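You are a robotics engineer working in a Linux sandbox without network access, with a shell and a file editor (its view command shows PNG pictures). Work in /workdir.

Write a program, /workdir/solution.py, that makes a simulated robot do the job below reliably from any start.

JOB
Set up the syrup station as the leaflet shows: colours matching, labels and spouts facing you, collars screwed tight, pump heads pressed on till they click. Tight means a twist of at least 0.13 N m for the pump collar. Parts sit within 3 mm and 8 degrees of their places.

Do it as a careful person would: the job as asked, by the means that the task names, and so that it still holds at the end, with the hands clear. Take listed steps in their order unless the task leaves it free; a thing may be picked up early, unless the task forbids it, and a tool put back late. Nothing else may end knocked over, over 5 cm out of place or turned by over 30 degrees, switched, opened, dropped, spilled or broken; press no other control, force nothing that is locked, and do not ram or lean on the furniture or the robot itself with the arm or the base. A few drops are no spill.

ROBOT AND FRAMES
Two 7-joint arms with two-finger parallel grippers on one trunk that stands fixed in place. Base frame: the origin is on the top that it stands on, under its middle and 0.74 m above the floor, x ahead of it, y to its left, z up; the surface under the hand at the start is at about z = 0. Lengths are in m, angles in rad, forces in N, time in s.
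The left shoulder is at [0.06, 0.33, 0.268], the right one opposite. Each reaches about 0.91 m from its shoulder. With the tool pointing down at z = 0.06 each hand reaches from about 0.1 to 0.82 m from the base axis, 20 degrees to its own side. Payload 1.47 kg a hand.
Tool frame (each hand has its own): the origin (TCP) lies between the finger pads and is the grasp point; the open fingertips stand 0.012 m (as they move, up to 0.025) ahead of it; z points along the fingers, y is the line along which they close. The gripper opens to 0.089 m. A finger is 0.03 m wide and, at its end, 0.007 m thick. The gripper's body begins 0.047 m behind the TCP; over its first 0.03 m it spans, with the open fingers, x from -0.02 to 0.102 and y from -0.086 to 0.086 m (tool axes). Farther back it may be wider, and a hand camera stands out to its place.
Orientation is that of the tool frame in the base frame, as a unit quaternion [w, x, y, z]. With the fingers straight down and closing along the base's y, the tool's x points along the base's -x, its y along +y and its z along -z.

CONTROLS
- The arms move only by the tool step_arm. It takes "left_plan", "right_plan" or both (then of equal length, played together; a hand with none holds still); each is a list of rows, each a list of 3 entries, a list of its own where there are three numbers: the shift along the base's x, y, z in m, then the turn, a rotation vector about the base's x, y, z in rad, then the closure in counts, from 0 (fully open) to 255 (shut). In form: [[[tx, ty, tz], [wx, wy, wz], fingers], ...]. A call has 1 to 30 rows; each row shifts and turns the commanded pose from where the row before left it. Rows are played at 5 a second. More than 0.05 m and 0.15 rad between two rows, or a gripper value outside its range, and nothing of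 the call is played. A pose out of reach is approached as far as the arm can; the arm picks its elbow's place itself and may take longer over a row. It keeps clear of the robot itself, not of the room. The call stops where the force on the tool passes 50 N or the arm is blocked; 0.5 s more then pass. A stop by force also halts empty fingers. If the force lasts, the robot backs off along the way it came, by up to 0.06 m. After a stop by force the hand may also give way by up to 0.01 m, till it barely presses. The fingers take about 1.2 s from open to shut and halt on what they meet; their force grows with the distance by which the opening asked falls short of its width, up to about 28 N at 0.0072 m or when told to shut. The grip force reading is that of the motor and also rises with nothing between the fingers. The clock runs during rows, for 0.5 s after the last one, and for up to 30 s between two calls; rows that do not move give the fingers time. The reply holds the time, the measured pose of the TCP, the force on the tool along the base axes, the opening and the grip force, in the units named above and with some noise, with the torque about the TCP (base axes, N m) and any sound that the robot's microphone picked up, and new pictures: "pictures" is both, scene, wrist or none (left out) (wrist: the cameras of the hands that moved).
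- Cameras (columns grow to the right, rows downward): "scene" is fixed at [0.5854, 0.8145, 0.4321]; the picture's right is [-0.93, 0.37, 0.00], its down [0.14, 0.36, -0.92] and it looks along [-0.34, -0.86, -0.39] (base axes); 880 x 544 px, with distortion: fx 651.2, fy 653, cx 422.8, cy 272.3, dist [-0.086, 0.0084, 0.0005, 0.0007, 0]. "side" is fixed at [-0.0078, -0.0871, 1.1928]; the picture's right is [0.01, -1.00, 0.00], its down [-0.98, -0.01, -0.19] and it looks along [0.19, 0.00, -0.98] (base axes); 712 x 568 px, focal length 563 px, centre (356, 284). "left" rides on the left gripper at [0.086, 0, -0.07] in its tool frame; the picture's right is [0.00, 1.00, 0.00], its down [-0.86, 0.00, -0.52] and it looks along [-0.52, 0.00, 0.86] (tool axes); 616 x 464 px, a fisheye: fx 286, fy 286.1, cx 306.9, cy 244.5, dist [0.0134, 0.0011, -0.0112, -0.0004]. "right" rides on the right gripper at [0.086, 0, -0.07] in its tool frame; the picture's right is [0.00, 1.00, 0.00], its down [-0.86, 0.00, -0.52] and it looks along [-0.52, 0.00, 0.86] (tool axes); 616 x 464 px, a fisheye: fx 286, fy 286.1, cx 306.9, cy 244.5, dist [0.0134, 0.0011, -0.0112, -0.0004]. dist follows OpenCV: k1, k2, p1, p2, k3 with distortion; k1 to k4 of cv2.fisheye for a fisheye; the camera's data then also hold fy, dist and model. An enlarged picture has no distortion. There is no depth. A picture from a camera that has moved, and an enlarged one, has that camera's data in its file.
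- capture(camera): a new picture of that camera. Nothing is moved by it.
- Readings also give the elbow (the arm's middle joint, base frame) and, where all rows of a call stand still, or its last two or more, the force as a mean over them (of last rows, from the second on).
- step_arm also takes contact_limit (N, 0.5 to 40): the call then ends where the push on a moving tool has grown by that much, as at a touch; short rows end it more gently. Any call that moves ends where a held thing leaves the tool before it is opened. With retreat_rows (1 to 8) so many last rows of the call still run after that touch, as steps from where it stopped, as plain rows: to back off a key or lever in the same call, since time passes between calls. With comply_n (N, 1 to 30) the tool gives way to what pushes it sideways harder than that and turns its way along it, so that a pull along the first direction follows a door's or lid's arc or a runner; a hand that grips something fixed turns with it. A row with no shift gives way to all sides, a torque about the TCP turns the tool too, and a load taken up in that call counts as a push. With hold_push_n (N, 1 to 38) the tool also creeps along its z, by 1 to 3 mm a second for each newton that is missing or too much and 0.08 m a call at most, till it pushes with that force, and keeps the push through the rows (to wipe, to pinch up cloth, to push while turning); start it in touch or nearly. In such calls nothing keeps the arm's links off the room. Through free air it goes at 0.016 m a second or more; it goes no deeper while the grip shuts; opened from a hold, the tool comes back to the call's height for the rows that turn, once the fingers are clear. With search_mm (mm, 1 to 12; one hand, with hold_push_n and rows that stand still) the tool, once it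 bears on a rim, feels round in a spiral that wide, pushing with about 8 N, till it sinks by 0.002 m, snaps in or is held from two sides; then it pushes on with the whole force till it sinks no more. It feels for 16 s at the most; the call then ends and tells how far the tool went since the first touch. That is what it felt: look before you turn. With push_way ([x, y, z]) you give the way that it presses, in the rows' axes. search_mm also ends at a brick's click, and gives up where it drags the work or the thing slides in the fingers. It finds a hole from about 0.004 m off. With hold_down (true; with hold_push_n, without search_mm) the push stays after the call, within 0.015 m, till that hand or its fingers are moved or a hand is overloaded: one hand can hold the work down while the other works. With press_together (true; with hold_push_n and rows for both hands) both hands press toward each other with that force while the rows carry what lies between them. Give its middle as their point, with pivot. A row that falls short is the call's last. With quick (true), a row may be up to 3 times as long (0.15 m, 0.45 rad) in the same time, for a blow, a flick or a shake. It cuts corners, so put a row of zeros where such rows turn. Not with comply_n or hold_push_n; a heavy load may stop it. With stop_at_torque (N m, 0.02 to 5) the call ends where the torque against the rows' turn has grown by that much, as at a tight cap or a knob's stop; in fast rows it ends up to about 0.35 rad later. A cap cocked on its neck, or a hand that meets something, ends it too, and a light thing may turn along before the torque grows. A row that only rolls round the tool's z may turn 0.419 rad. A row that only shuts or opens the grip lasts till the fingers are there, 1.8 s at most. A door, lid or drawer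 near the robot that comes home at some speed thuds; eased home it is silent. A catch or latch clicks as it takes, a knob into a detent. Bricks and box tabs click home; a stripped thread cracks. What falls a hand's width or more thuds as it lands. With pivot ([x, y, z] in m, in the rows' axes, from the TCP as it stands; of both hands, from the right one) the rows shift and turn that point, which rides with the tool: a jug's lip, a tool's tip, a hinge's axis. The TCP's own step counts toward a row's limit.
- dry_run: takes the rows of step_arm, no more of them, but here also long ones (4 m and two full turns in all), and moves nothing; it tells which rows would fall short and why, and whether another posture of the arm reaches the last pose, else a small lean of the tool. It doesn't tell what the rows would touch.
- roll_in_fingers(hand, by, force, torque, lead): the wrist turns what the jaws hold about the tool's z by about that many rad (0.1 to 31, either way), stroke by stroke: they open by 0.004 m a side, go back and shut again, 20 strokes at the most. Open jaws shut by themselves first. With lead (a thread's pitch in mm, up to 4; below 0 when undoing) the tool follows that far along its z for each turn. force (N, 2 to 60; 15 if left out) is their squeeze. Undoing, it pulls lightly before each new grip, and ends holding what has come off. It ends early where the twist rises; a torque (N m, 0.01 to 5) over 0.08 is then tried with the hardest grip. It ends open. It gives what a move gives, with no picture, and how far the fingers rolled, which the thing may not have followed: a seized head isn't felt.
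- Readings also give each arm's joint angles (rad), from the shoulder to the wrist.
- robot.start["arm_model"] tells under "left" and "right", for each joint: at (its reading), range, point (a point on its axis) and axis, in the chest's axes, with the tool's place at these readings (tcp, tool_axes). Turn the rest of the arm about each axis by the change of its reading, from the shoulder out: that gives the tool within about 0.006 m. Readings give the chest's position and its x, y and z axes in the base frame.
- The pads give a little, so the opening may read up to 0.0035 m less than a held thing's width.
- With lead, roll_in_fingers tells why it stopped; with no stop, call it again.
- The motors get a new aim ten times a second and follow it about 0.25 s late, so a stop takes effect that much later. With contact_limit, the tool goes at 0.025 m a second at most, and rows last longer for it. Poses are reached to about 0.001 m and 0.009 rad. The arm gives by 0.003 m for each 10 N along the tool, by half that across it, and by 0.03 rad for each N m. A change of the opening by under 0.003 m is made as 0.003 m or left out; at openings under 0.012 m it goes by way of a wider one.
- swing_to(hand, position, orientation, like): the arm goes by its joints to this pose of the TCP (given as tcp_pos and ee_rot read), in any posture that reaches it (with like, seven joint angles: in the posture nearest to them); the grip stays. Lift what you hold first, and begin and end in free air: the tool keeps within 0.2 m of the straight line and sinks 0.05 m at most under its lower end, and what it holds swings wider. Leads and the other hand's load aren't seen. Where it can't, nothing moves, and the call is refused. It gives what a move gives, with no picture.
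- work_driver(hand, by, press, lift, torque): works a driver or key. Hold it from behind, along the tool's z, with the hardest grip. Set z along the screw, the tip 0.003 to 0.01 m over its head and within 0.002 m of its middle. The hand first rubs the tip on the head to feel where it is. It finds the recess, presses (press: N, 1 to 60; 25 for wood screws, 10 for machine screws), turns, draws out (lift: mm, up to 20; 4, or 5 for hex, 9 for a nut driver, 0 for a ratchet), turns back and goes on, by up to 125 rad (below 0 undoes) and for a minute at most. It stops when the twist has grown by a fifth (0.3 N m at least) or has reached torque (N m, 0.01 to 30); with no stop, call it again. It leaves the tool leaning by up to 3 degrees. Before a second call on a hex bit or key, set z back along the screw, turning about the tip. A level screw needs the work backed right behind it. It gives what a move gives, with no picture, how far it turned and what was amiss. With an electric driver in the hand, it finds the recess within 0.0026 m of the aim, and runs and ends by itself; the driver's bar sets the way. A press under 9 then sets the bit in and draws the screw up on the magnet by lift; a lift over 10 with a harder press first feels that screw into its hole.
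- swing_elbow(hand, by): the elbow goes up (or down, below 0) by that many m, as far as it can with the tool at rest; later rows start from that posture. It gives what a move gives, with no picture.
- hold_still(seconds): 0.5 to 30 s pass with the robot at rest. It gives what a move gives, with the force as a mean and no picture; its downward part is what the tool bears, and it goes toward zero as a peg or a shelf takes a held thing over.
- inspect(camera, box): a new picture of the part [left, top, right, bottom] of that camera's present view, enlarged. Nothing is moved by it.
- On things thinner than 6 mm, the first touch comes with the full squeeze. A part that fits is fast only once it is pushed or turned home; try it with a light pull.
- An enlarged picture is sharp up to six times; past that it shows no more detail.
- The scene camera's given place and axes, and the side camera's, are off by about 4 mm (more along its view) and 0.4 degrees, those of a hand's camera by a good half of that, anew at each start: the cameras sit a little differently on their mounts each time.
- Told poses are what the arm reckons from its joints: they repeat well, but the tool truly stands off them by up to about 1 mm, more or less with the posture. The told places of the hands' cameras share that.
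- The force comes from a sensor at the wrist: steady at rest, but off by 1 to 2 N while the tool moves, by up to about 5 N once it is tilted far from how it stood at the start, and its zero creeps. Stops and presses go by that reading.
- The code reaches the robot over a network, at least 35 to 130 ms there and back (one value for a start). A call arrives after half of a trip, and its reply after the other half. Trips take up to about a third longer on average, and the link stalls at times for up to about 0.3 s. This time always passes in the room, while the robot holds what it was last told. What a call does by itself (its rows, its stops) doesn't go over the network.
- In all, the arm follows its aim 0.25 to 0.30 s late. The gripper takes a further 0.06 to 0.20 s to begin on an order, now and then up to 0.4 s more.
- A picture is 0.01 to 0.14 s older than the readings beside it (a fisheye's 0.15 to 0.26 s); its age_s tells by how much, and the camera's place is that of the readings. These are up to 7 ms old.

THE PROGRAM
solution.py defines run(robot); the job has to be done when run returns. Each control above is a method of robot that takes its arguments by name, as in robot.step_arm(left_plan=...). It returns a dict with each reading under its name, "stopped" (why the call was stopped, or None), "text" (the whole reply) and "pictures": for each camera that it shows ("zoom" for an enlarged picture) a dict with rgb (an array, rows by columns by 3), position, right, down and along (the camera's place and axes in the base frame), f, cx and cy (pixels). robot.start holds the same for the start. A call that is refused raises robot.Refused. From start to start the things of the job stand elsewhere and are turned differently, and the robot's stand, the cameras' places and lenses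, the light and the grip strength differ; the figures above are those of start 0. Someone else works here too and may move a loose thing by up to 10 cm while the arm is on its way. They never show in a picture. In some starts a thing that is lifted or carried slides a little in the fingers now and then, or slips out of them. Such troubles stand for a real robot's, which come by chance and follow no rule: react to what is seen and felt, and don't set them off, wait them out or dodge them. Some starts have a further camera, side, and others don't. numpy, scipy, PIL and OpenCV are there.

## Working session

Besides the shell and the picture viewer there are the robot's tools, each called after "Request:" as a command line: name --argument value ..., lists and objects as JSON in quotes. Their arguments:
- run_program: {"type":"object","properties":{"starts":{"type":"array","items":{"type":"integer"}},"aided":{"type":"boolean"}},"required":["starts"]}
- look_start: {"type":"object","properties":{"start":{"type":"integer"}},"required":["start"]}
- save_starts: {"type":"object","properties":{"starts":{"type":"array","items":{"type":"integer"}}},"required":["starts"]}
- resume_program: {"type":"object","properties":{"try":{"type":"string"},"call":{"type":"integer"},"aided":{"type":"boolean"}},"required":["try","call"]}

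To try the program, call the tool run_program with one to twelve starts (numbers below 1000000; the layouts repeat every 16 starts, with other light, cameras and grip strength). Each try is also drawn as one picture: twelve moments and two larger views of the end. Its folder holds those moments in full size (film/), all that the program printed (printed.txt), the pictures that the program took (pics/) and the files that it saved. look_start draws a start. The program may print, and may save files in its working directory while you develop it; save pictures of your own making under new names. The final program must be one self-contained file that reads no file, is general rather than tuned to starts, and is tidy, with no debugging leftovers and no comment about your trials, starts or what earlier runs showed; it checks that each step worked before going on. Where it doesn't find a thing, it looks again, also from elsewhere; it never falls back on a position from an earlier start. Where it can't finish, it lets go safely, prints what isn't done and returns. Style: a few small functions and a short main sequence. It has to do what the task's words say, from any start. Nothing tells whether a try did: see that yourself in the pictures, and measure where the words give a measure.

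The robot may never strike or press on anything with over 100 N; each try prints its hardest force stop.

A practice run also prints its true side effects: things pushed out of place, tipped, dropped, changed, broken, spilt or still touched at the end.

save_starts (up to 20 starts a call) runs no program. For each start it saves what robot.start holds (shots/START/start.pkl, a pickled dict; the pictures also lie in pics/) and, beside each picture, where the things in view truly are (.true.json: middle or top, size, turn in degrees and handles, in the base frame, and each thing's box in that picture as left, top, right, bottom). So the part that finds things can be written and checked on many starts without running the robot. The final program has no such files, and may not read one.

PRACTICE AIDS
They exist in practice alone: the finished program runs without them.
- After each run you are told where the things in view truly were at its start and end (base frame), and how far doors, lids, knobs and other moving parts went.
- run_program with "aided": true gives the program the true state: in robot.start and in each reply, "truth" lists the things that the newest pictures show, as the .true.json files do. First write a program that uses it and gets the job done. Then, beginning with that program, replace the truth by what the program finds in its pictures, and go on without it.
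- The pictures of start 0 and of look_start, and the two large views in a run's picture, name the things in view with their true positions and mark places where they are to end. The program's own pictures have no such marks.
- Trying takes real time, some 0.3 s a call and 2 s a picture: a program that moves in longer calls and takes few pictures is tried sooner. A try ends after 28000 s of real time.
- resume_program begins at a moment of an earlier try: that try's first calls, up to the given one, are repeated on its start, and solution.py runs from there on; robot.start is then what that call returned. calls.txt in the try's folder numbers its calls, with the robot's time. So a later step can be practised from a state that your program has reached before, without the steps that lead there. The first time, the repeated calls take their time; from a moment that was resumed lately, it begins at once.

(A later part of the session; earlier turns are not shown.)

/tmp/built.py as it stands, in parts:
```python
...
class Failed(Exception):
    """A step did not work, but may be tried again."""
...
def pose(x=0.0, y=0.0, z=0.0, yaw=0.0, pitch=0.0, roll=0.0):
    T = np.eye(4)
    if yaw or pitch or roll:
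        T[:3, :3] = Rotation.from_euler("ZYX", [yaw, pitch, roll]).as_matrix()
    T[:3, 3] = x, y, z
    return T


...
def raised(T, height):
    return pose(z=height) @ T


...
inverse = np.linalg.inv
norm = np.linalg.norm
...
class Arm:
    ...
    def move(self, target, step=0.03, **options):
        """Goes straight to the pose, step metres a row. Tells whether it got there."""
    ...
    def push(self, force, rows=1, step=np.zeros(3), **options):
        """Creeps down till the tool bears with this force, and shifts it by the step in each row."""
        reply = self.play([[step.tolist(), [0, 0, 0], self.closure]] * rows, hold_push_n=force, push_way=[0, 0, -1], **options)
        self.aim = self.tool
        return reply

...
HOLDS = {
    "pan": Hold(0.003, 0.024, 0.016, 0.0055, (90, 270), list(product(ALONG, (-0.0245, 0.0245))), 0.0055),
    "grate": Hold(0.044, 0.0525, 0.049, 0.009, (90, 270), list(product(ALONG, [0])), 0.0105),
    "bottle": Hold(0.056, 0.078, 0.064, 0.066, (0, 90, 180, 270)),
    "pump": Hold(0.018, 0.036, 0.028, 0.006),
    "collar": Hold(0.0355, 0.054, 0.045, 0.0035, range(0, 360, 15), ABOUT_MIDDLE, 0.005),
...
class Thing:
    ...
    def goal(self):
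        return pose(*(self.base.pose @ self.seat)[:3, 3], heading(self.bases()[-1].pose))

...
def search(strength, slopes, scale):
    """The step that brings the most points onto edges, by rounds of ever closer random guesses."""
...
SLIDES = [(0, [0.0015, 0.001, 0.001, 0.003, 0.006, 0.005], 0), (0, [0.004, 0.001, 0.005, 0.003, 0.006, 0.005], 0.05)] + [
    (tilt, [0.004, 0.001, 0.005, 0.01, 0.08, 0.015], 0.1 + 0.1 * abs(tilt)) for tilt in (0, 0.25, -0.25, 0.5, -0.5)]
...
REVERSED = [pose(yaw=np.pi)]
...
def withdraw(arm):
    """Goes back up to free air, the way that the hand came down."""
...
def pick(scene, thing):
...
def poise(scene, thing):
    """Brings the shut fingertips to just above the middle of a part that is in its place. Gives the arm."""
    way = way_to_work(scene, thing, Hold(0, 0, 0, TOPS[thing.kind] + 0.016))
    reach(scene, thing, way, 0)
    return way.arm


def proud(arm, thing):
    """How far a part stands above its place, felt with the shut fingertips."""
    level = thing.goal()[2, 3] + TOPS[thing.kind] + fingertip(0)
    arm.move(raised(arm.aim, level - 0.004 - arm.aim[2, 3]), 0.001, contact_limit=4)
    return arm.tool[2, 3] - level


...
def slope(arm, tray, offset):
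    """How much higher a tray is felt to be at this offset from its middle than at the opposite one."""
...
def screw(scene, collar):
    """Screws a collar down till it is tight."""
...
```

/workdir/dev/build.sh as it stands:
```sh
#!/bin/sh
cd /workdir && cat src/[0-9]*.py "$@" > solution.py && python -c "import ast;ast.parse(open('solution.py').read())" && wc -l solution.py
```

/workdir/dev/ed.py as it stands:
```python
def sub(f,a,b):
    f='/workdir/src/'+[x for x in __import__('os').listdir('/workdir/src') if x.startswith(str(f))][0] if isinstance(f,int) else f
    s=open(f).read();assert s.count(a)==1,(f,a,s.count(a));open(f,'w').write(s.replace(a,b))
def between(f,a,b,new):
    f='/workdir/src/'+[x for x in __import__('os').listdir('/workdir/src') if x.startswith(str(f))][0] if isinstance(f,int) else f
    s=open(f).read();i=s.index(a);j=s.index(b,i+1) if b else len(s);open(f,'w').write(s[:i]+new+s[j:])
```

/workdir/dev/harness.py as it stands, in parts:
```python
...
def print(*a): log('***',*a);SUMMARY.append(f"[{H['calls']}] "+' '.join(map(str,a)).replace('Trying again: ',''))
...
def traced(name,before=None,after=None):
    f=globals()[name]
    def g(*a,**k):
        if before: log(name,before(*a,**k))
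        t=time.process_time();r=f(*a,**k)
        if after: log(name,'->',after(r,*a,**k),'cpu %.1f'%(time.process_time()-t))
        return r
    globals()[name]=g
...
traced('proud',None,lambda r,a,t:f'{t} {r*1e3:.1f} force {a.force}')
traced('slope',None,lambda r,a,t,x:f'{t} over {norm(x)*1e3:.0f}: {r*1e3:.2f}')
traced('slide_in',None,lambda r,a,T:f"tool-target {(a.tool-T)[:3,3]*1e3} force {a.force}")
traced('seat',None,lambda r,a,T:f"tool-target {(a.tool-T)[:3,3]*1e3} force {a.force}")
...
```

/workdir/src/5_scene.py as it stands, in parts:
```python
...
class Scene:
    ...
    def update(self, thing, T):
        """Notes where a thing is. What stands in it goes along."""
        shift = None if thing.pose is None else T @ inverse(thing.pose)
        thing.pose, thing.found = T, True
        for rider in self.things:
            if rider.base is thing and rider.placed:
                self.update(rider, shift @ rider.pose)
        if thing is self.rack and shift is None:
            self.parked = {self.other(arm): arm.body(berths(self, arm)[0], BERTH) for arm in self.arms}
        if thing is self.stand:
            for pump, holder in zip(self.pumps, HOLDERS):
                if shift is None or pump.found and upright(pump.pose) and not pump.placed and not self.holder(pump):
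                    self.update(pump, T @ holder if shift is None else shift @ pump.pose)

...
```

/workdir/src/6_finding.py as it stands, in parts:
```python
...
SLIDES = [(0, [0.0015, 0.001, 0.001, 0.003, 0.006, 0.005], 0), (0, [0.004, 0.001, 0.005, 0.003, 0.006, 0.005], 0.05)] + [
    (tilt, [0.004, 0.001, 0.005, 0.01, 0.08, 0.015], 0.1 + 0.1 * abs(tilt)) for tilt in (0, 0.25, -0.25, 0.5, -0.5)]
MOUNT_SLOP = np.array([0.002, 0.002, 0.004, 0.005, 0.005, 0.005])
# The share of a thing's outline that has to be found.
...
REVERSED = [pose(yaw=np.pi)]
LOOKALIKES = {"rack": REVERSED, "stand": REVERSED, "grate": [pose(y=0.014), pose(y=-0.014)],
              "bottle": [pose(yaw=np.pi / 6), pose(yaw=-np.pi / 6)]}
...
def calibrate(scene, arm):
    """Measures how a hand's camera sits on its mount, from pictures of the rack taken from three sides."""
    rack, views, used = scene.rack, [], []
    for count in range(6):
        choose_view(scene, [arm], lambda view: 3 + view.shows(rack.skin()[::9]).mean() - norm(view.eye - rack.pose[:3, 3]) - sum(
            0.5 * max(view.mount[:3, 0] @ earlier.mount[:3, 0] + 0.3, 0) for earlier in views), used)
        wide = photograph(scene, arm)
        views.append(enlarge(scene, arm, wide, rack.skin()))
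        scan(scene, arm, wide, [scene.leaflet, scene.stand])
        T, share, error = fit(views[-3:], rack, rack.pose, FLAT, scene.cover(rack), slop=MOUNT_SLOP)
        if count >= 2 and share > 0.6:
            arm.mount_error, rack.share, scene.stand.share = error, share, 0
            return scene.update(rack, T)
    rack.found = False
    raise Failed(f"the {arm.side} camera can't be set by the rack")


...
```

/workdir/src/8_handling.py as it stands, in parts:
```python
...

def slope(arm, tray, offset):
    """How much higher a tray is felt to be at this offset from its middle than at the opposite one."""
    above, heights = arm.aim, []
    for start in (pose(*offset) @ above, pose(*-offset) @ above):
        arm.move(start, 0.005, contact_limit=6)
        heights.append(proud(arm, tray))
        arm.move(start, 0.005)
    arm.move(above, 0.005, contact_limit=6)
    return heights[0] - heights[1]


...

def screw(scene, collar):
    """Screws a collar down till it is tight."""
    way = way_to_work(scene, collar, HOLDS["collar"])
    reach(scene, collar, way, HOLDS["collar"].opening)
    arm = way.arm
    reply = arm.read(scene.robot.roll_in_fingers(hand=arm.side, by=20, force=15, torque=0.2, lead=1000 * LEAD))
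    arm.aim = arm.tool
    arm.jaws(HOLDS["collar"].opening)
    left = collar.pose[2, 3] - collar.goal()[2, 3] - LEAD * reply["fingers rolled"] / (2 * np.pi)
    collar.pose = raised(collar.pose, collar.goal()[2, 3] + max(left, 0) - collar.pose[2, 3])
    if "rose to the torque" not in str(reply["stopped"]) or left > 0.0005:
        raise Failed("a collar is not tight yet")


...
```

View /workdir/dev/t.png

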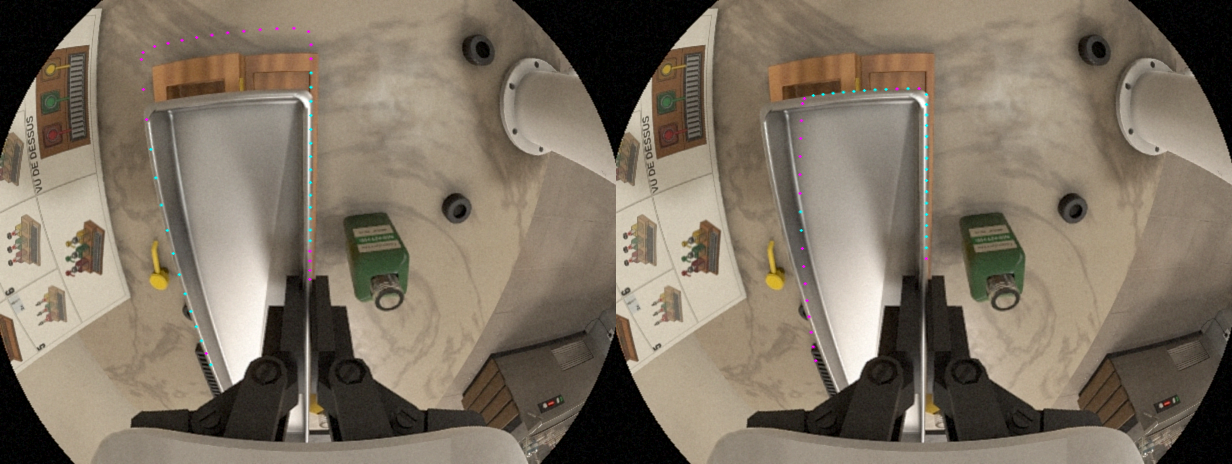

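```bash
. /workdir/dev/env; cd /workdir; grep -h "slope -> grate over 14" runs/039*/log.txt | awk '{printf "%s ", $8}'; echo; cat dev/t_load.py | head -30; cat > /tmp/e.py <<'EOF'
import sys;sys.path.insert(0,'/workdir/dev')
from ed import *
between(8,'def slope(','def screw(','''def feel(arm, tray, offset=np.zeros(3)):
    """How far a tray stands above its place at this offset from under the fingertips."""
    above = arm.aim
    arm.move(pose(*offset) @ above, 0.005, contact_limit=6)
    height = proud(arm, tray)
    arm.move(raised(arm.aim, above[2, 3] - arm.aim[2, 3]), 0.005)
    arm.move(above, 0.005, contact_limit=6)
    return height


def work_in(arm, tray, height, reach):
    """Drags a tray off the rim on which it has caught: downhill along its length, or else round and round."""
    above, along = arm.aim, tray.pose[:3, 1]
    along = along * np.sign(-along[1] * tray.pose[1, 3])  # away from the nearer column
    rise = feel(arm, tray, 0.06 * along) - height
    proud(arm, tray)
    if 0.0008 < abs(rise) < 0.006:
        arm.push(5, 4)
        arm.push(5, 8, -0.001 * np.sign(rise) * along)
    else:
        arm.push(6, search_mm=reach)
    arm.move(raised(arm.aim, 0.008), 0.004)
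    arm.move(above, 0.005)


def bed_in(scene, tray):
    """Feels whether a tray lies flat in its place. If not, works it in, or else takes it up again."""
    tray.pose = tray.goal()
    arm, across = poise(scene, tray), 0.014 * tray.pose[:3, 0]
    for reach in (3, 4, 5, 6, None):
        if (height := feel(arm, tray)) < 0.0015 or not reach:
            break
        work_in(arm, tray, height, reach)
    if height < -0.003:
        tray.found = tray.placed = False
        raise Failed(f"the {tray} is not in its place")
    if height >= 0.0015:
        tray.pose = raised(tray.pose, HOLDS[tray.kind].spare)
    elif tray.kind == "grate" and 0.0007 < abs(rise := feel(arm, tray, across) - feel(arm, tray, -across)) < 0.004:
        tray.pose = tray.pose @ pose(0.007 * np.sign(rise), 0, 0.009)  # it stands astride of the pan's wall
    else:
        return
    print(f"The {tray} does not lie flat.")
    withdraw(arm)
    pick(scene, tray)


''')
sub(6,'''for tilt in (0, 0.25, -0.25, 0.5, -0.5)]
''','''for tilt in (0, 0.25, -0.25, 0.5, -0.5)] + [
    (0, [0.012, 0.001, 0.002, 0.003, 0.006, 0.005], 0.12)]
''')
sub(6,'''LOOKALIKES = {"rack": REVERSED, "stand": REVERSED,''','''LOOKALIKES = {"rack": [*REVERSED, pose(0.0706, yaw=np.pi)], "stand": REVERSED,''')
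sub(6,'share > 0.6:\n            arm.mount_error','share > 0.72:\n            arm.mount_error')
sub(5,'''        shift = None if thing.pose is None else T @ inverse(thing.pose)
''','''        shift, news = None if thing.pose is None else T @ inverse(thing.pose), not thing.found
''')
sub(5,'if thing is self.rack and shift is None:','if thing is self.rack and news:')
sub('/workdir/dev/harness.py','''traced('slope',None,lambda r,a,t,x:f'{t} over {norm(x)*1e3:.0f}: {r*1e3:.2f}')\n''','')
EOF
python /tmp/e.py; dev/build.sh
```

```text
1.30 1.40 -1.40 0.00 -2.80 -1.40 -1.30 0.20 0.30 
"""replay measure_load on logged cases. usage: t_load.py kinds npics logs..."""
import sys;sys.path.insert(0,'/workdir/dev')
from logs import *
def cases(kinds,pats):
    for L in logs(*pats):
        seen=set()
        for f in L.fits:
            if f['kind'] in kinds and 'measure_load' in f['who'][:3] and f['call'] not in seen:
                seen.add(f['call']);ev=[e for e in L.events if e['call']<=f['call']][-1]
                yield L,f,ev
def replay(L,f,ev):
    S=L.scene(ev['state']);arm=[a for a in S.arms if a.load and a.load.kind==f['kind']][0];v=L.view(f['views'][0])
    g['enlarge']=lambda *a:v;shares=[];F=fit
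    def fit2(*a,**k):
        r=F(*a,**k);shares.append(r[1]);return r
    g['fit']=fit2;G=arm.grasp.copy()
    if arm.first_grasp is None: arm.first_grasp=G
    try: g['measure_load'](S,arm,v);ok=True
    except g['Failed']: ok=False
    g['fit']=F
    return S,arm,v,G,shares,ok
if __name__=='__main__':
    out=[]
    for L,f,ev in cases(sys.argv[1].split(','),sys.argv[3:]):
        S,arm,v,G,shares,ok=replay(L,f,ev);th=arm.load;d,T,t=nearest(f['truth'],th.kind,th.pose)
        name=f"{L.run.replace('_start','/')}:{f['call']}"
        print(name,th,'' if ok else 'FAIL',' '.join('%.2f'%s for s in shares),'shift',(arm.grasp-G)[:3,3]*1e3,'turn',np.degrees(Rotation.from_matrix(arm.grasp[:3,:3]@G[:3,:3].T).as_rotvec()),*(('err',(th.pose-T)[:3,3]*1e3,'tilt',t['tilt']) if d<.05 else ()))
        out.append(crop(overlay(v,th,th.pose,S.cover(th),.6),v,th,th.pose,int(__import__('os').environ.get('SZ',380)),name))
    n=int(sys.argv[2])
    if n: show(mosaic(out[::max(1,len(out)//n)][:n],min(n,4)))
1768 solution.py
```

```bash
. /workdir/dev/env; cd /workdir; sed -i 's/pose(0.007 \* np.sign(rise), 0, 0.009)/pose(0.007 * np.sign(rise), 0, 0.006)/' src/8_*.py; dev/build.sh; timeout 560 python dev/t_load.py pan,grate 0 034 036 039 > /tmp/new.txt; wc -l /tmp/new.txt; python - <<'EOF'
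import re,numpy as np
n=0
for l in open('/tmp/new.txt'):
    m=re.search(r'err \[(.*?)\] tilt (\S+)',l);sh=[float(x) for x in re.findall(r' (\d\.\d\d)',l.split('shift')[0])]
    if not m: continue
    e=np.array(m[1].split(),float);n+=1
    if np.hypot(*e[:2])>3 or len(sh)>=8 and sh[7]-.12>=max(sh[0],sh[1]-.05): print(l.strip()[:190])
print(n)
EOF
```

```text
1768 solution.py
144 /tmp/new.txt
034/63:190 grate  0.56 0.81 0.51 0.56 0.57 0.49 0.16 0.80 0.56 shift [12.1  0.1 -0.5] turn [0.  0.2 0. ] err [  0.2 -10.2   0.3] tilt 0
034/63:205 grate  0.64 0.88 0.67 0.59 0.86 0.60 0.18 0.84 0.65 shift [ 6.2 -0.1 -0.1] turn [ 0. -0. -0.] err [-0.   5.2  0.6] tilt 0
034/63:208 grate  0.43 0.87 0.67 0.62 0.71 0.60 0.22 0.85 0.87 shift [0.3 0.2 0.1] turn [-0. -0.  0.] err [-0.4  5.   1.1] tilt 0
036/66:92 pan  0.59 0.53 0.84 0.91 0.58 0.87 0.51 0.53 0.59 shift [ 3.1  0.3 11.7] turn [ 0.1 10.6 -0.4] err [ 0.2  3.  16.2] tilt 9
036/66:95 pan  0.21 0.42 0.78 0.80 0.50 0.71 0.48 0.47 0.83 shift [-0.   0.1 -0. ] turn [0.  0.1 0. ] err [ 0.3  3.  16.2] tilt 9
036/74:191 grate  0.51 0.77 0.50 0.63 0.58 0.54 0.20 0.84 0.51 shift [10.4 -0.2 -0.6] turn [ 0.   0.1 -0.1] err [ 2.1 -9.  -1. ] tilt 0
036/74:202 grate  0.66 0.84 0.82 0.83 0.87 0.60 0.18 0.85 0.65 shift [ 6.3  0.  -0.6] turn [0. 0. 0.] err [-0.5  4.9  0.6] tilt 0
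036/74:206 grate  0.76 0.88 0.89 0.83 0.79 0.70 0.22 0.91 0.90 shift [ 0.2  0.4 -0.5] turn [-0.   0.1  0.1] err [-0.2  5.5  1.2] tilt 0
039/5:255 pan  0.37 0.37 0.40 0.41 0.60 0.33 0.55 0.80 0.37 shift [-17.9  -0.2   0. ] turn [-0. -0.  0.] err [ 0.5  0.1 -1. ] tilt 0
039/5:257 pan  0.36 0.36 0.39 0.52 0.62 0.28 0.59 0.77 0.60 shift [-2.8 -0.2 10.7] turn [ 0.  21.8 -0.1] err [ 0.6  0.1 -0.9] tilt 0
039/5:259 pan  0.36 0.36 0.39 0.55 0.61 0.29 0.58 0.76 0.60 shift [-2.9 -0.2 10.8] turn [-0.  21.8 -0.1] err [ 0.5  0.1 -1. ] tilt 0
039/5:261 pan  0.36 0.36 0.38 0.43 0.61 0.28 0.61 0.76 0.61 shift [-2.9 -0.1 11.2] turn [-0.  21.8 -0.2] err [ 0.5  0.1 -1. ] tilt 0
039/5:263 pan  0.36 0.37 0.39 0.40 0.65 0.27 0.61 0.80 0.61 shift [-2.9 -0.1 11.4] turn [-0.  21.8 -0.2] err [ 0.5  0.1 -1. ] tilt 0
039/5:265 pan  0.34 0.34 0.39 0.29 0.62 0.30 0.62 0.82 0.65 shift [-2.9 -0.  11.6] turn [-0.  21.8 -0.2] err [ 0.5  0.1 -1. ] tilt 0
039/5:267 pan  0.32 0.34 0.41 0.39 0.61 0.32 0.61 0.80 0.66 shift [-2.8  0.  11.7] turn [-0.  21.8 -0.2] err [ 0.5  0.1 -1. ] tilt 0
039/5:269 pan  0.37 0.37 0.38 0.39 0.60 0.19 0.53 0.84 0.61 shift [-2.8  0.  11.8] turn [-0.  21.8 -0.2] err [ 0.5  0.1 -1. ] tilt 0
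039/5:271 pan  0.37 0.37 0.40 0.47 0.58 0.30 0.62 0.74 0.68 shift [-0.  0.  0.] turn [ 0.  0. -0.] err [-1.5 -1.9 10.9] tilt 0
039/5:273 pan  0.34 0.36 0.37 0.42 0.60 0.38 0.55 0.79 0.63 shift [-2.8  0.  11.8] turn [-0.  21.8 -0.3] err [ 0.5  0.1 -1. ] tilt 0
039/5:275 pan  0.36 0.36 0.40 0.51 0.60 0.31 0.58 0.82 0.63 shift [-2.8  0.  11.9] turn [-0.  21.8 -0.3] err [ 0.5  0.1 -1. ] tilt 0
039/5:277 pan  0.34 0.34 0.38 0.55 0.60 0.33 0.58 0.81 0.61 shift [-2.9  0.1 12. ] turn [-0.  21.8 -0.3] err [ 0.5  0.1 -1. ] tilt 0
039/5:279 pan  0.36 0.36 0.40 0.51 0.60 0.30 0.61 0.81 0.65 shift [-2.8  0.1 12.1] turn [-0.  21.8 -0.3] err [ 0.6  0.1 -1. ] tilt 0
039/5:281 pan  0.35 0.35 0.40 0.54 0.62 0.30 0.58 0.77 0.62 shift [-2.8  0.1 12.2] turn [-0.  21.8 -0.3] err [ 0.5  0.1 -1. ] tilt 0
039/5:283 pan  0.34 0.36 0.39 0.32 0.60 0.24 0.55 0.80 0.61 shift [-2.9  0.1 12.2] turn [-0.  21.8 -0.3] err [ 0.5  0.1 -1. ] tilt 0
039/5:285 pan  0.35 0.35 0.40 0.37 0.58 0.32 0.61 0.81 0.65 shift [-2.8  0.1 12.2] turn [-0.  21.8 -0.3] err [ 0.5  0.1 -1. ] tilt 0
039/5:287 pan  0.37 0.36 0.39 0.45 0.63 0.41 0.60 0.84 0.61 shift [-2.8  0.1 12.1] turn [-0.  21.8 -0.3] err [ 0.5  0.1 -1. ] tilt 0
039/5:289 pan  0.34 0.35 0.39 0.27 0.62 0.24 0.56 0.80 0.67 shift [-2.8  0.1 12.1] turn [-0.  21.8 -0.3] err [ 0.5  0.1 -1. ] tilt 0
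039/5:291 pan  0.34 0.33 0.39 0.42 0.57 0.36 0.57 0.81 0.61 shift [-2.8  0.1 12. ] turn [-0.  21.7 -0.3] err [ 0.6  0.1 -1. ] tilt 0
039/5:293 pan  0.34 0.34 0.39 0.45 0.60 0.34 0.57 0.79 0.65 shift [-2.9  0.1 12. ] turn [-0.  21.7 -0.3] err [ 0.5  0.1 -1. ] tilt 0
039/5:295 pan  0.36 0.35 0.41 0.41 0.59 0.30 0.57 0.81 0.64 shift [-2.8  0.1 12.1] turn [-0.  21.8 -0.3] err [ 0.5  0.1 -0.9] tilt 0
039/6:215 grate  0.83 0.85 0.91 0.90 0.69 0.48 0.69 0.85 0.83 shift [-0.9 -0.7 -0.3] turn [0.  0.1 0.1] err [ 2.   2.5 11.9] tilt 9
039/6:220 grate  0.81 0.80 0.87 0.84 0.90 0.40 0.59 0.89 0.81 shift [ 0.  -0.7  0.1] turn [-0.  0.  0.] err [ 2.5  2.6 11.5] tilt 9
144
```

```bash
. /workdir/dev/env; cd /workdir; cat src/1_*.py; awk 'length>130{print FILENAME": "FNR": "length}' src/*.py | wc -l; awk 'length>120' src/*.py | wc -l; python -m pyflakes solution.py 2>&1 | head
```

```text
"""Sets up the syrup station: pan, grate, bottles, pumps, collars and heads, in the leaflet's order.

Poses are 4 x 4 matrices in the base frame. A part's own frame has its origin under its middle and,
once it is in its place, the rack's axes: x to the back, y to the left, z up.
"""
from collections import namedtuple
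from contextlib import suppress
from functools import cache, cached_property
from itertools import islice, pairwise, product

import cv2
import numpy as np
from scipy.ndimage import gaussian_filter, maximum_filter
from scipy.sparse.csgraph import dijkstra
from scipy.spatial import ConvexHull
from scipy.spatial.transform import Rotation


class Failed(Exception):
    """A step did not work, but may be tried again."""


class Stuck(Exception):
    """The job can't be finished."""


# ---------------------------------------------------------------- geometry

FAR = 0.045  # a gap that needs no closer look


def pose(x=0.0, y=0.0, z=0.0, yaw=0.0, pitch=0.0, roll=0.0):
    T = np.eye(4)
    if yaw or pitch or roll:
        T[:3, :3] = Rotation.from_euler("ZYX", [yaw, pitch, roll]).as_matrix()
    T[:3, 3] = x, y, z
    return T


def nudge(step):
    """The pose that shifts by step[:3] and turns by the rotation vector step[3:]."""
    T = np.eye(4)
    T[:3, :3] = Rotation.from_rotvec(step[3:]).as_matrix()
    T[:3, 3] = step[:3]
    return T


def downward(x, y, z, yaw, pitch=0.0):
    """A tool pose with the fingers down and the camera looking along yaw; pitch tips the fingers that way."""
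    return pose(x, y, z, yaw, np.pi - pitch)


def raised(T, height):
    return pose(z=height) @ T


def heading(T):
    return np.arctan2(T[1, 0], T[0, 0])


def apply(T, points):
    return points @ np.swapaxes(T[..., :3, :3], -1, -2) + T[..., None, :3, 3]


inverse = np.linalg.inv
norm = np.linalg.norm


def misfit(A, B, distance, angle):
    """Whether two poses lie further apart than this."""
    return norm(A[:3, 3] - B[:3, 3]) > distance or Rotation.from_matrix(A[:3, :3].T @ B[:3, :3]).magnitude() > angle


class Solid:
    """A box between two corners (mm) with its upright edges rounded off. Its profile gives heights and insets there."""

    def __init__(self, low, high, radius=0, at=np.eye(4), profile=None):
        self.low, self.high, self.radius, self.at = np.array(low, float), np.array(high, float), radius, at
        self.profile = profile or [(low[2], 0), (high[2], 0)]
        self.half = (self.high - self.low) / 2000
        self.frame = at @ pose(*(self.low + self.high) / 2000)
        self.bounds = self.frame[:3, 3] + np.outer([-1, 1], np.abs(self.frame[:3, :3]) @ self.half)

    def moved(self, T):
        return Solid(self.low, self.high, self.radius, T @ self.at, self.profile)

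    def grown(self, margin):
        return Solid(self.low - margin, self.high + margin, self.radius, self.at)

    def local(self, points):
        return (points - self.frame[:3, 3]) @ self.frame[:3, :3]

    def distance(self, points):
        radius = self.radius / 1000
        x, y, z = np.moveaxis(np.abs(self.local(points)) - self.half + [radius, radius, 0], -1, 0)
        side = np.hypot(np.maximum(x, 0), np.maximum(y, 0)) + np.minimum(np.maximum(x, y), 0) - radius
        return np.hypot(np.maximum(side, 0), np.maximum(z, 0)) + np.minimum(np.maximum(side, z), 0)

    def hides(self, points, eye):
        """Which of the points lie in or behind it, seen from the eye."""
        start = self.local(eye)
        ray = self.local(points) - start + 1e-12
        a, b = (-self.half - start) / ray, (self.half - start) / ray
        enter, leave = np.minimum(a, b).max(-1), np.maximum(a, b).min(-1)
        return (enter < leave) & (enter < 1) & (leave > 0)

    def ring(self, height, inset=0):
        """Points round it at this height (mm), anticlockwise and this far in from its sides."""
        radius = max(self.radius - inset, 0.01) / 1000
        angles = np.pi / 2 * (np.arange(4)[:, None] + np.linspace(0.02, 0.98, 12 if self.radius else 1)).ravel()
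        ways = np.c_[np.cos(angles), np.sin(angles)]
        flat = np.sign(ways) * (self.half[:2] - inset / 1000 - radius) + radius * ways
        return apply(self.frame, np.c_[flat, np.full(len(flat), (height - self.low[2]) / 1000 - self.half[2])])

    def corners(self):
        return np.vstack([self.ring(*level) for level in self.profile])

    def skin(self, spacing=0.012):
        """Points spread over its surface."""
        axes = [np.linspace(-h, h, int(np.ceil(2 * h / spacing)) + 1) for h in self.half]
        grid = np.array(list(product(*axes)))
        grid = grid[np.isclose(np.abs(grid), self.half).any(1)]
        core = np.clip(grid[:, :2], self.radius / 1000 - self.half[:2], self.half[:2] - self.radius / 1000)
        bulge = grid[:, :2] - core
        grid[:, :2] = core + bulge * np.minimum(1, self.radius / 1000 / (norm(bulge, axis=1, keepdims=True) + 1e-12))
        return apply(self.frame, grid)


def block(x, y, bottom, top, radius=0, at=np.eye(4), profile=None):
    return Solid((-x, -y, bottom), (x, y, top), radius, at, profile)


def cylinder(radius, bottom, top, at=np.eye(4), bevel=0):
    return block(radius, radius, bottom, top, radius, at, [(bottom, 0), (top - bevel, 0), (top, bevel)])


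def gaps(clouds, solids, radii=0.0):
    """How far each cloud of points (or balls) keeps from each solid: a row for each cloud, FAR at most."""
    low, high = clouds.min(1) - np.max(radii) - FAR, clouds.max(1) + np.max(radii) + FAR
    bounds = np.array([solid.bounds for solid in solids])
    near = ((low[:, None] < bounds[:, 1]) & (high[:, None] > bounds[:, 0])).all(2)
    table = np.full(near.shape, FAR)
    for column in np.flatnonzero(near.any(0)):
        table[near[:, column], column] = (solids[column].distance(clouds[near[:, column]]) - radii).min(1)
    return np.minimum(table, FAR)


def gap(points, solids):
    """The distance from each point to the nearest solid."""
    return np.min([solid.distance(points) for solid in solids], 0)
6
49
python3.13: No module named pyflakes
```

```bash
. /workdir/dev/env; cd /workdir; timeout 570 python dev/sim.py 0 8 11 0 5 2>&1 | cut -c1-330
```

```text
8 cpu 92 calls 1132 sim 1337 | pan: l c5.1 p14 sw0.0 sh0 [0.02 0.63] | grate: l c6.8 p23 sw0.0 sh0 [0.3  0.47] | The syrup station is set up.
11 cpu 97 calls 1130 sim 1319 | pan: l c5.5 p0 sw0.5 sh5 [0.07 0.08] | green head: r c4.9 p32 sw0.0 sh0 [ 0.09 -0.45] | The syrup station is set up.
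0 cpu 45 calls 1109 sim 1277 | The syrup station is set up.
5 cpu 78 calls 1066 sim 1148 | The syrup station is set up.
```

```bash
. /workdir/dev/env; cd /workdir; rm -rf bak/src_039; cp -r src bak/src_040; dev/build.sh dev/harness.py
df -h /workdir | tail -1
```

```text
1887 solution.py
/dev/vda        252G   11G   71G  14% /
```

Request:
run_program --starts '[104,107,96,98,100,106,109,111]' --aided true

```text
start 104: the program ran to its end; ended at 1542 s after 894 calls; force stops 0; side effects: none; picture: runs/040_start104/film.png
truly, at the start (base frame, m): drip pan middle [0.024, 0.545, 0.008], turned 113.0 degrees; drip grate middle [0.274, 0.477, 0.01], turned -17.0 degrees; small grenadine bottle middle [0.277, 0.604, 0.061], turned -174.0 degrees; syrup pump middle [0.223, 0.035, 0.076], turned -90.0 degrees; small mint bottle middle [0.348, 0.241, 0.061], turned 29.0 degrees; syrup pump middle [0.223, -0.04, 0.076], turned -90.0 degrees; small lemon bottle middle [0.373, 0.658, 0.061], turned 136.0 degrees; syrup pump middle [0.223, -0.115, 0.076], turned -90.0 degrees; pump collar middle [0.081, 0.237, 0.009], turned -141.0 degrees; pump head middle [0.34, 0.053, 0.014], turned -7.0 degrees; pump collar middle [-0.054, 0.077, 0.009], turned 34.0 degrees; pump head middle [0.047, -0.183, 0.014], turned 50.0 degrees; pump collar middle [0.28, 0.067, 0.009], turned -177.0 degrees; pump head middle [-0.006, 0.17, 0.014], turned -22.0 degrees; leaflet middle [0.512, 0.293, 0.133], turned -92.0 degrees; pump stand middle [0.158, -0.04, 0.05], turned -90.0 degrees
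truly, at the end (base frame, m): drip pan middle [0.168, 0.252, 0.018], turned -90.0 degrees; drip grate middle [0.167, 0.251, 0.024], turned -90.0 degrees; small grenadine bottle middle [0.248, 0.338, 0.071], turned -89.0 degrees; syrup pump middle [0.248, 0.339, 0.107], turned -117.0 degrees; small mint bottle middle [0.247, 0.251, 0.071], turned -89.0 degrees; syrup pump middle [0.248, 0.251, 0.107], turned -89.0 degrees; small lemon bottle middle [0.247, 0.163, 0.071], turned -89.0 degrees; syrup pump middle [0.246, 0.163, 0.107], turned -89.0 degrees; pump collar middle [0.248, 0.338, 0.129], turned -58.0 degrees; pump head middle [0.226, 0.339, 0.173], turned -90.0 degrees; pump collar middle [0.247, 0.163, 0.129], turned -8.0 degrees; pump head middle [0.225, 0.25, 0.173], turned -88.0 degrees; pump collar middle [0.247, 0.251, 0.129], turned -96.0 degrees; pump head middle [0.224, 0.163, 0.173], turned -91.0 degrees
[211] the grate is not where it was | [216] there is no room to handle the grate | [894] The syrup station is set up.

start 107: the program ran to its end; ended at 1578 s after 873 calls; force stops 1, the hardest at 50 N; side effects: none; picture: runs/040_start107/film.png
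truly, at the start (base frame, m): drip pan middle [0.094, 0.032, 0.008], turned -90.0 degrees; drip grate middle [0.258, 0.066, 0.01], turned -96.0 degrees; small grenadine bottle middle [0.017, -0.184, 0.061], turned -122.0 degrees; syrup pump middle [0.189, -0.476, 0.076], turned -101.0 degrees; small mint bottle middle [0.35, -0.03, 0.061], turned -64.0 degrees; syrup pump middle [0.175, -0.549, 0.076], turned -101.0 degrees; small lemon bottle middle [0.389, 0.182, 0.061], turned -53.0 degrees; syrup pump middle [0.16, -0.623, 0.076], turned -101.0 degrees; pump collar middle [-0.08, -0.054, 0.009], turned 160.0 degrees; pump head middle [0.348, -0.693, 0.014], turned 81.0 degrees; pump collar middle [0.338, -0.46, 0.009], turned -7.0 degrees; pump head middle [0.091, -0.466, 0.024], turned -7.0 degrees; pump collar middle [0.389, -0.573, 0.009], turned -87.0 degrees; pump head middle [0.346, -0.333, 0.014], turned 132.0 degrees; leaflet middle [0.502, -0.27, 0.133], turned -90.0 degrees; pump stand middle [0.11, -0.537, 0.05], turned -101.0 degrees
truly, at the end (base frame, m): drip pan middle [0.168, -0.252, 0.018], turned -90.0 degrees; drip grate middle [0.167, -0.252, 0.024], turned 90.0 degrees; small grenadine bottle middle [0.247, -0.162, 0.071], turned -90.0 degrees; syrup pump middle [0.246, -0.162, 0.107], turned -27.0 degrees; small mint bottle middle [0.246, -0.25, 0.071], turned -90.0 degrees; syrup pump middle [0.247, -0.251, 0.107], turned 2.0 degrees; small lemon bottle middle [0.247, -0.338, 0.071], turned -89.0 degrees; syrup pump middle [0.248, -0.338, 0.107], turned -28.0 degrees; pump collar middle [0.247, -0.338, 0.129], turned -63.0 degrees; pump head middle [0.224, -0.161, 0.173], turned -91.0 degrees; pump collar middle [0.247, -0.162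, 0.129], turned 71.0 degrees; pump head middle [0.224, -0.251, 0.173], turned -90.0 degrees; pump collar middle [0.246, -0.25, 0.129], turned -107.0 degrees; pump head middle [0.225, -0.338, 0.173], turned -90.0 degrees
[463] the collar is not where it was | [873] The syrup station is set up.

start 96: the program ran to its end; ended at 1544 s after 899 calls; force stops 0; side effects: none; picture: runs/040_start96/film.png
truly, at the start (base frame, m): drip pan middle [0.102, 0.213, 0.008], turned -178.0 degrees; drip grate middle [0.319, 0.293, 0.01], turned -101.0 degrees; small grenadine bottle middle [0.553, 0.224, 0.061], turned 163.0 degrees; syrup pump middle [0.323, -0.265, 0.076], turned -90.0 degrees; small mint bottle middle [0.423, 0.206, 0.061], turned 90.0 degrees; syrup pump middle [0.323, -0.34, 0.076], turned -90.0 degrees; small lemon bottle middle [0.456, 0.392, 0.061], turned -92.0 degrees; syrup pump middle [0.323, -0.415, 0.076], turned -90.0 degrees; pump collar middle [0.18, -0.16, 0.009], turned -141.0 degrees; pump head middle [0.205, -0.531, 0.014], turned -93.0 degrees; pump collar middle [0.126, 0.101, 0.009], turned 134.0 degrees; pump head middle [0.092, -0.161, 0.014], turned 129.0 degrees; pump collar middle [0.083, -0.065, 0.009], turned -30.0 degrees; pump head middle [0.406, -0.298, 0.014], turned -115.0 degrees; syrup rack middle [0.312, -0.05, 0.021], turned -90.0 degrees; pump stand middle [0.258, -0.34, 0.05], turned -90.0 degrees
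truly, at the end (base frame, m): drip pan middle [0.268, -0.051, 0.018], turned 90.0 degrees; drip grate middle [0.268, -0.051, 0.024], turned -90.0 degrees; small grenadine bottle middle [0.347, 0.038, 0.071], turned -89.0 degrees; syrup pump middle [0.347, 0.038, 0.107], turned -89.0 degrees; small mint bottle middle [0.347, -0.05, 0.071], turned -91.0 degrees; syrup pump middle [0.348, -0.05, 0.107], turned -60.0 degrees; small lemon bottle middle [0.347, -0.138, 0.071], turned -89.0 degrees; syrup pump middle [0.348, -0.138, 0.107], turned -43.0 degrees; pump collar middle [0.347, -0.05, 0.129], turned -173.0 degrees; pump head middle [0.325, 0.038, 0.173], turned -90.0 degrees; pump collar middle [0.347, -0.138, 0.129], turned 57.0 degrees; pump head middle [0.325, -0.049, 0.173], turned -91.0 degrees; pump collar middle [0.347, 0.038, 0.129], turned -14.0 degrees; pump head middle [0.325, -0.138, 0.173], turned -90.0 degrees
[182] the grate has slid between the jaws | [559] The collar has slipped out of the jaws. | [899] The syrup station is set up.

start 98: the program ran to its end; ended at 1463 s after 871 calls; force stops 0; side effects: none; picture: runs/040_start98/film.png
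truly, at the start (base frame, m): drip pan middle [0.226, 0.255, 0.008], turned -177.0 degrees; drip grate middle [0.186, 0.043, 0.01], turned -101.0 degrees; small grenadine bottle middle [0.355, 0.112, 0.061], turned -78.0 degrees; syrup pump middle [0.223, -0.459, 0.076], turned -87.0 degrees; small mint bottle middle [0.052, -0.183, 0.061], turned 174.0 degrees; syrup pump middle [0.226, -0.534, 0.076], turned -87.0 degrees; small lemon bottle middle [0.482, 0.066, 0.061], turned -15.0 degrees; syrup pump middle [0.23, -0.609, 0.076], turned -87.0 degrees; pump collar middle [0.142, -0.282, 0.009], turned -95.0 degrees; pump head middle [0.301, -0.614, 0.014], turned 9.0 degrees; pump collar middle [0.436, -0.443, 0.009], turned -11.0 degrees; pump head middle [0.089, -0.493, 0.024], turned 8.0 degrees; pump collar middle [0.19, -0.13, 0.009], turned 55.0 degrees; pump head middle [0.332, -0.463, 0.014], turned -170.0 degrees; pump stand middle [0.161, -0.537, 0.05], turned -87.0 degrees; leaflet middle [0.593, -0.209, 0.133], turned -92.0 degrees
truly, at the end (base frame, m): drip pan middle [0.268, -0.248, 0.018], turned 90.0 degrees; drip grate middle [0.267, -0.248, 0.024], turned -90.0 degrees; small grenadine bottle middle [0.348, -0.161, 0.071], turned -90.0 degrees; syrup pump middle [0.348, -0.161, 0.107], turned -25.0 degrees; small mint bottle middle [0.347, -0.249, 0.071], turned -90.0 degrees; syrup pump middle [0.348, -0.249, 0.107], turned 0.0 degrees; small lemon bottle middle [0.347, -0.337, 0.071], turned -90.0 degrees; syrup pump middle [0.346, -0.337, 0.107], turned -31.0 degrees; pump collar middle [0.347, -0.337, 0.129], turned 5.0 degrees; pump head middle [0.325, -0.161, 0.173], turned -91.0 degrees; pump collar middle [0.347, -0.249,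 0.129], turned 12.0 degrees; pump head middle [0.325, -0.249, 0.173], turned -91.0 degrees; pump collar middle [0.348, -0.161, 0.129], turned 24.0 degrees; pump head middle [0.323, -0.336, 0.173], turned -91.0 degrees
[112] the pan has slid between the jaws | [819] the yellow head did not go into its place | [870] The syrup station is set up.

start 100: the program ran to its end; ended at 1511 s after 882 calls; force stops 0; side effects: none; picture: runs/040_start100/film.png
truly, at the start (base frame, m): drip pan middle [0.164, 0.232, 0.008], turned 94.0 degrees; drip grate middle [0.351, 0.275, 0.01], turned 57.0 degrees; small grenadine bottle middle [0.226, 0.442, 0.061], turned -153.0 degrees; syrup pump middle [0.327, -0.322, 0.076], turned -95.0 degrees; small mint bottle middle [0.442, 0.1, 0.061], turned -4.0 degrees; syrup pump middle [0.32, -0.396, 0.076], turned -95.0 degrees; small lemon bottle middle [0.043, 0.178, 0.061], turned -106.0 degrees; syrup pump middle [0.314, -0.471, 0.076], turned -95.0 degrees; pump collar middle [0.432, -0.053, 0.009], turned -127.0 degrees; pump head middle [0.489, -0.178, 0.014], turned 169.0 degrees; pump collar middle [0.192, -0.179, 0.009], turned 16.0 degrees; pump head middle [0.44, -0.355, 0.014], turned 2.0 degrees; pump collar middle [0.11, -0.113, 0.009], turned 132.0 degrees; pump head middle [0.22, -0.236, 0.014], turned -109.0 degrees; pump stand middle [0.255, -0.39, 0.05], turned -95.0 degrees; syrup rack middle [0.312, -0.05, 0.021], turned -90.0 degrees
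truly, at the end (base frame, m): drip pan middle [0.268, -0.049, 0.018], turned -90.0 degrees; drip grate middle [0.268, -0.049, 0.024], turned -90.0 degrees; small grenadine bottle middle [0.347, 0.038, 0.071], turned -90.0 degrees; syrup pump middle [0.346, 0.037, 0.107], turned -32.0 degrees; small mint bottle middle [0.347, -0.05, 0.071], turned -90.0 degrees; syrup pump middle [0.348, -0.049, 0.107], turned -59.0 degrees; small lemon bottle middle [0.347, -0.138, 0.071], turned -89.0 degrees; syrup pump middle [0.347, -0.138, 0.107], turned -29.0 degrees; pump collar middle [0.347, 0.038, 0.129], turned -143.0 degrees; pump head middle [0.324, 0.038, 0.173], turned -91.0 degrees; pump collar middle [0.347, -0.138, 0.129], turned 149.0 degrees; pump head middle [0.325, -0.05, 0.173], turned -89.0 degrees; pump collar middle [0.347, -0.05, 0.129], turned 155.0 degrees; pump head middle [0.325, -0.138, 0.173], turned -90.0 degrees
[103] the pan has slid between the jaws | [882] The syrup station is set up.

start 106: the program ran to its end; ended at 1612 s after 913 calls; force stops 0; side effects: none; picture: runs/040_start106/film.png
truly, at the start (base frame, m): drip pan middle [0.081, 0.518, 0.008], turned -96.0 degrees; drip grate middle [0.211, 0.444, 0.01], turned -80.0 degrees; small grenadine bottle middle [0.343, 0.369, 0.061], turned -71.0 degrees; syrup pump middle [0.276, -0.075, 0.076], turned -82.0 degrees; small mint bottle middle [0.444, 0.494, 0.061], turned -5.0 degrees; syrup pump middle [0.286, -0.149, 0.076], turned -82.0 degrees; small lemon bottle middle [0.465, 0.296, 0.061], turned -75.0 degrees; syrup pump middle [0.297, -0.223, 0.076], turned -82.0 degrees; pump collar middle [0.16, 0.222, 0.009], turned -96.0 degrees; pump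 head middle [0.144, 0.052, 0.014], turned 92.0 degrees; pump collar middle [0.096, 0.225, 0.009], turned 68.0 degrees; pump head middle [0.148, -0.24, 0.024], turned -18.0 degrees; pump collar middle [0.129, 0.123, 0.009], turned 71.0 degrees; pump head middle [0.435, -0.088, 0.014], turned -138.0 degrees; leaflet middle [0.62, 0.161, 0.133], turned -91.0 degrees; syrup rack middle [0.312, 0.15, 0.021], turned -90.0 degrees
truly, at the end (base frame, m): drip pan middle [0.265, 0.146, 0.018], turned 91.0 degrees; drip grate middle [0.266, 0.146, 0.024], turned 91.0 degrees; small grenadine bottle middle [0.342, 0.235, 0.071], turned -88.0 degrees; syrup pump middle [0.342, 0.236, 0.107], turned -57.0 degrees; small mint bottle middle [0.344, 0.147, 0.071], turned -88.0 degrees; syrup pump middle [0.344, 0.147, 0.107], turned -58.0 degrees; small lemon bottle middle [0.345, 0.06, 0.071], turned -89.0 degrees; syrup pump middle [0.345, 0.059, 0.107], turned -29.0 degrees; pump collar middle [0.345, 0.06, 0.129], turned -53.0 degrees; pump head middle [0.32, 0.235, 0.173], turned -89.0 degrees; pump collar middle [0.342, 0.235, 0.129], turned -88.0 degrees; pump head middle [0.321, 0.146, 0.173], turned -88.0 degrees; pump collar middle [0.344, 0.147, 0.129], turned 27.0 degrees; pump head middle [0.322, 0.059, 0.173], turned -89.0 degrees
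[913] The syrup station is set up.

start 109: the program ran to its end; ended at 1906 s after 1070 calls; force stops 0; side effects: none; picture: runs/040_start109/film.png
truly, at the start (base frame, m): drip pan middle [0.201, 0.566, 0.008], turned -88.0 degrees; drip grate middle [0.278, 0.57, 0.01], turned -90.0 degrees; small grenadine bottle middle [0.353, 0.476, 0.061], turned -86.0 degrees; syrup pump middle [0.335, 0.031, 0.076], turned -98.0 degrees; small mint bottle middle [0.446, 0.394, 0.061], turned 180.0 degrees; syrup pump middle [0.325, -0.044, 0.076], turned -98.0 degrees; small lemon bottle middle [0.479, 0.605, 0.061], turned 24.0 degrees; syrup pump middle [0.314, -0.118, 0.076], turned -98.0 degrees; pump collar middle [0.093, 0.418, 0.009], turned -151.0 degrees; pump head middle [0.292, -0.245, 0.014], turned -91.0 degrees; pump collar middle [0.183, 0.167, 0.009], turned 18.0 degrees; pump head middle [0.082, 0.244, 0.014], turned -103.0 degrees; pump collar middle [0.076, 0.069, 0.009], turned -23.0 degrees; pump head middle [0.039, 0.139, 0.014], turned -89.0 degrees; pump stand middle [0.26, -0.034, 0.05], turned -98.0 degrees; leaflet middle [0.61, 0.305, 0.133], turned -88.0 degrees
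truly, at the end (base frame, m): drip pan middle [0.269, 0.253, 0.018], turned 90.0 degrees; drip grate middle [0.268, 0.254, 0.024], turned 90.0 degrees; small grenadine bottle middle [0.348, 0.34, 0.071], turned -90.0 degrees; syrup pump middle [0.349, 0.34, 0.107], turned -59.0 degrees; small mint bottle middle [0.347, 0.252, 0.071], turned -90.0 degrees; syrup pump middle [0.347, 0.252, 0.107], turned -60.0 degrees; small lemon bottle middle [0.347, 0.164, 0.071], turned -89.0 degrees; syrup pump middle [0.348, 0.164, 0.107], turned -59.0 degrees; pump collar middle [0.347, 0.164, 0.129], turned 81.0 degrees; pump head middle [0.326, 0.34, 0.173], turned -91.0 degrees; pump collar middle [0.347, 0.252, 0.129], turned 37.0 degrees; pump head middle [0.325, 0.252, 0.173], turned -90.0 degrees; pump collar middle [0.348, 0.34, 0.129], turned 85.0 degrees; pump head middle [0.325, 0.164, 0.173], turned -90.0 degrees
[833] the right hand can't get down to the green head | [901] the right hand was stopped on its way down | [867] the left hand can't get down to the green head | [918] the left hand was stopped on its way down | [1070] The syrup station is set up.

start 111: the program ran to its end; ended at 1703 s after 954 calls; force stops 0; side effects: none; picture: runs/040_start111/film.png
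truly, at the start (base frame, m): drip pan middle [0.198, 0.482, 0.008], turned -90.0 degrees; drip grate middle [0.278, 0.477, 0.01], turned -86.0 degrees; small grenadine bottle middle [0.471, 0.295, 0.061], turned -8.0 degrees; syrup pump middle [0.323, -0.065, 0.076], turned -90.0 degrees; small mint bottle middle [0.093, 0.189, 0.061], turned -69.0 degrees; syrup pump middle [0.323, -0.14, 0.076], turned -90.0 degrees; small lemon bottle middle [0.379, 0.444, 0.061], turned -158.0 degrees; syrup pump middle [0.323, -0.215, 0.076], turned -90.0 degrees; pump collar middle [0.169, 0.135, 0.009], turned 157.0 degrees; pump head middle [0.32, -0.345, 0.014], turned -24.0 degrees; pump collar middle [0.089, 0.45, 0.009], turned -93.0 degrees; pump head middle [0.104, -0.185, 0.014], turned 51.0 degrees; pump collar middle [0.46, -0.093, 0.009], turned -137.0 degrees; pump head middle [0.226, -0.218, 0.024], turned -87.0 degrees; leaflet middle [0.634, 0.208, 0.133], turned -89.0 degrees; pump stand middle [0.258, -0.14, 0.05], turned -90.0 degrees
truly, at the end (base frame, m): drip pan middle [0.268, 0.151, 0.018], turned -90.0 degrees; drip grate middle [0.267, 0.15, 0.024], turned -90.0 degrees; small grenadine bottle middle [0.347, 0.238, 0.071], turned -89.0 degrees; syrup pump middle [0.347, 0.238, 0.107], turned -60.0 degrees; small mint bottle middle [0.348, 0.151, 0.071], turned -89.0 degrees; syrup pump middle [0.347, 0.15, 0.107], turned -59.0 degrees; small lemon bottle middle [0.346, 0.062, 0.071], turned -90.0 degrees; syrup pump middle [0.346, 0.062, 0.107], turned -60.0 degrees; pump collar middle [0.348, 0.151, 0.129], turned 116.0 degrees; pump head middle [0.324, 0.238, 0.173], turned -90.0 degrees; pump collar middle [0.347, 0.238, 0.129], turned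 168.0 degrees; pump head middle [0.325, 0.15, 0.173], turned -89.0 degrees; pump collar middle [0.346, 0.062, 0.129], turned -153.0 degrees; pump head middle [0.323, 0.061, 0.173], turned -89.0 degrees
[131] the left hand was stopped on its way down | [227] the grate is not where it was | [954] The syrup station is set up.
```

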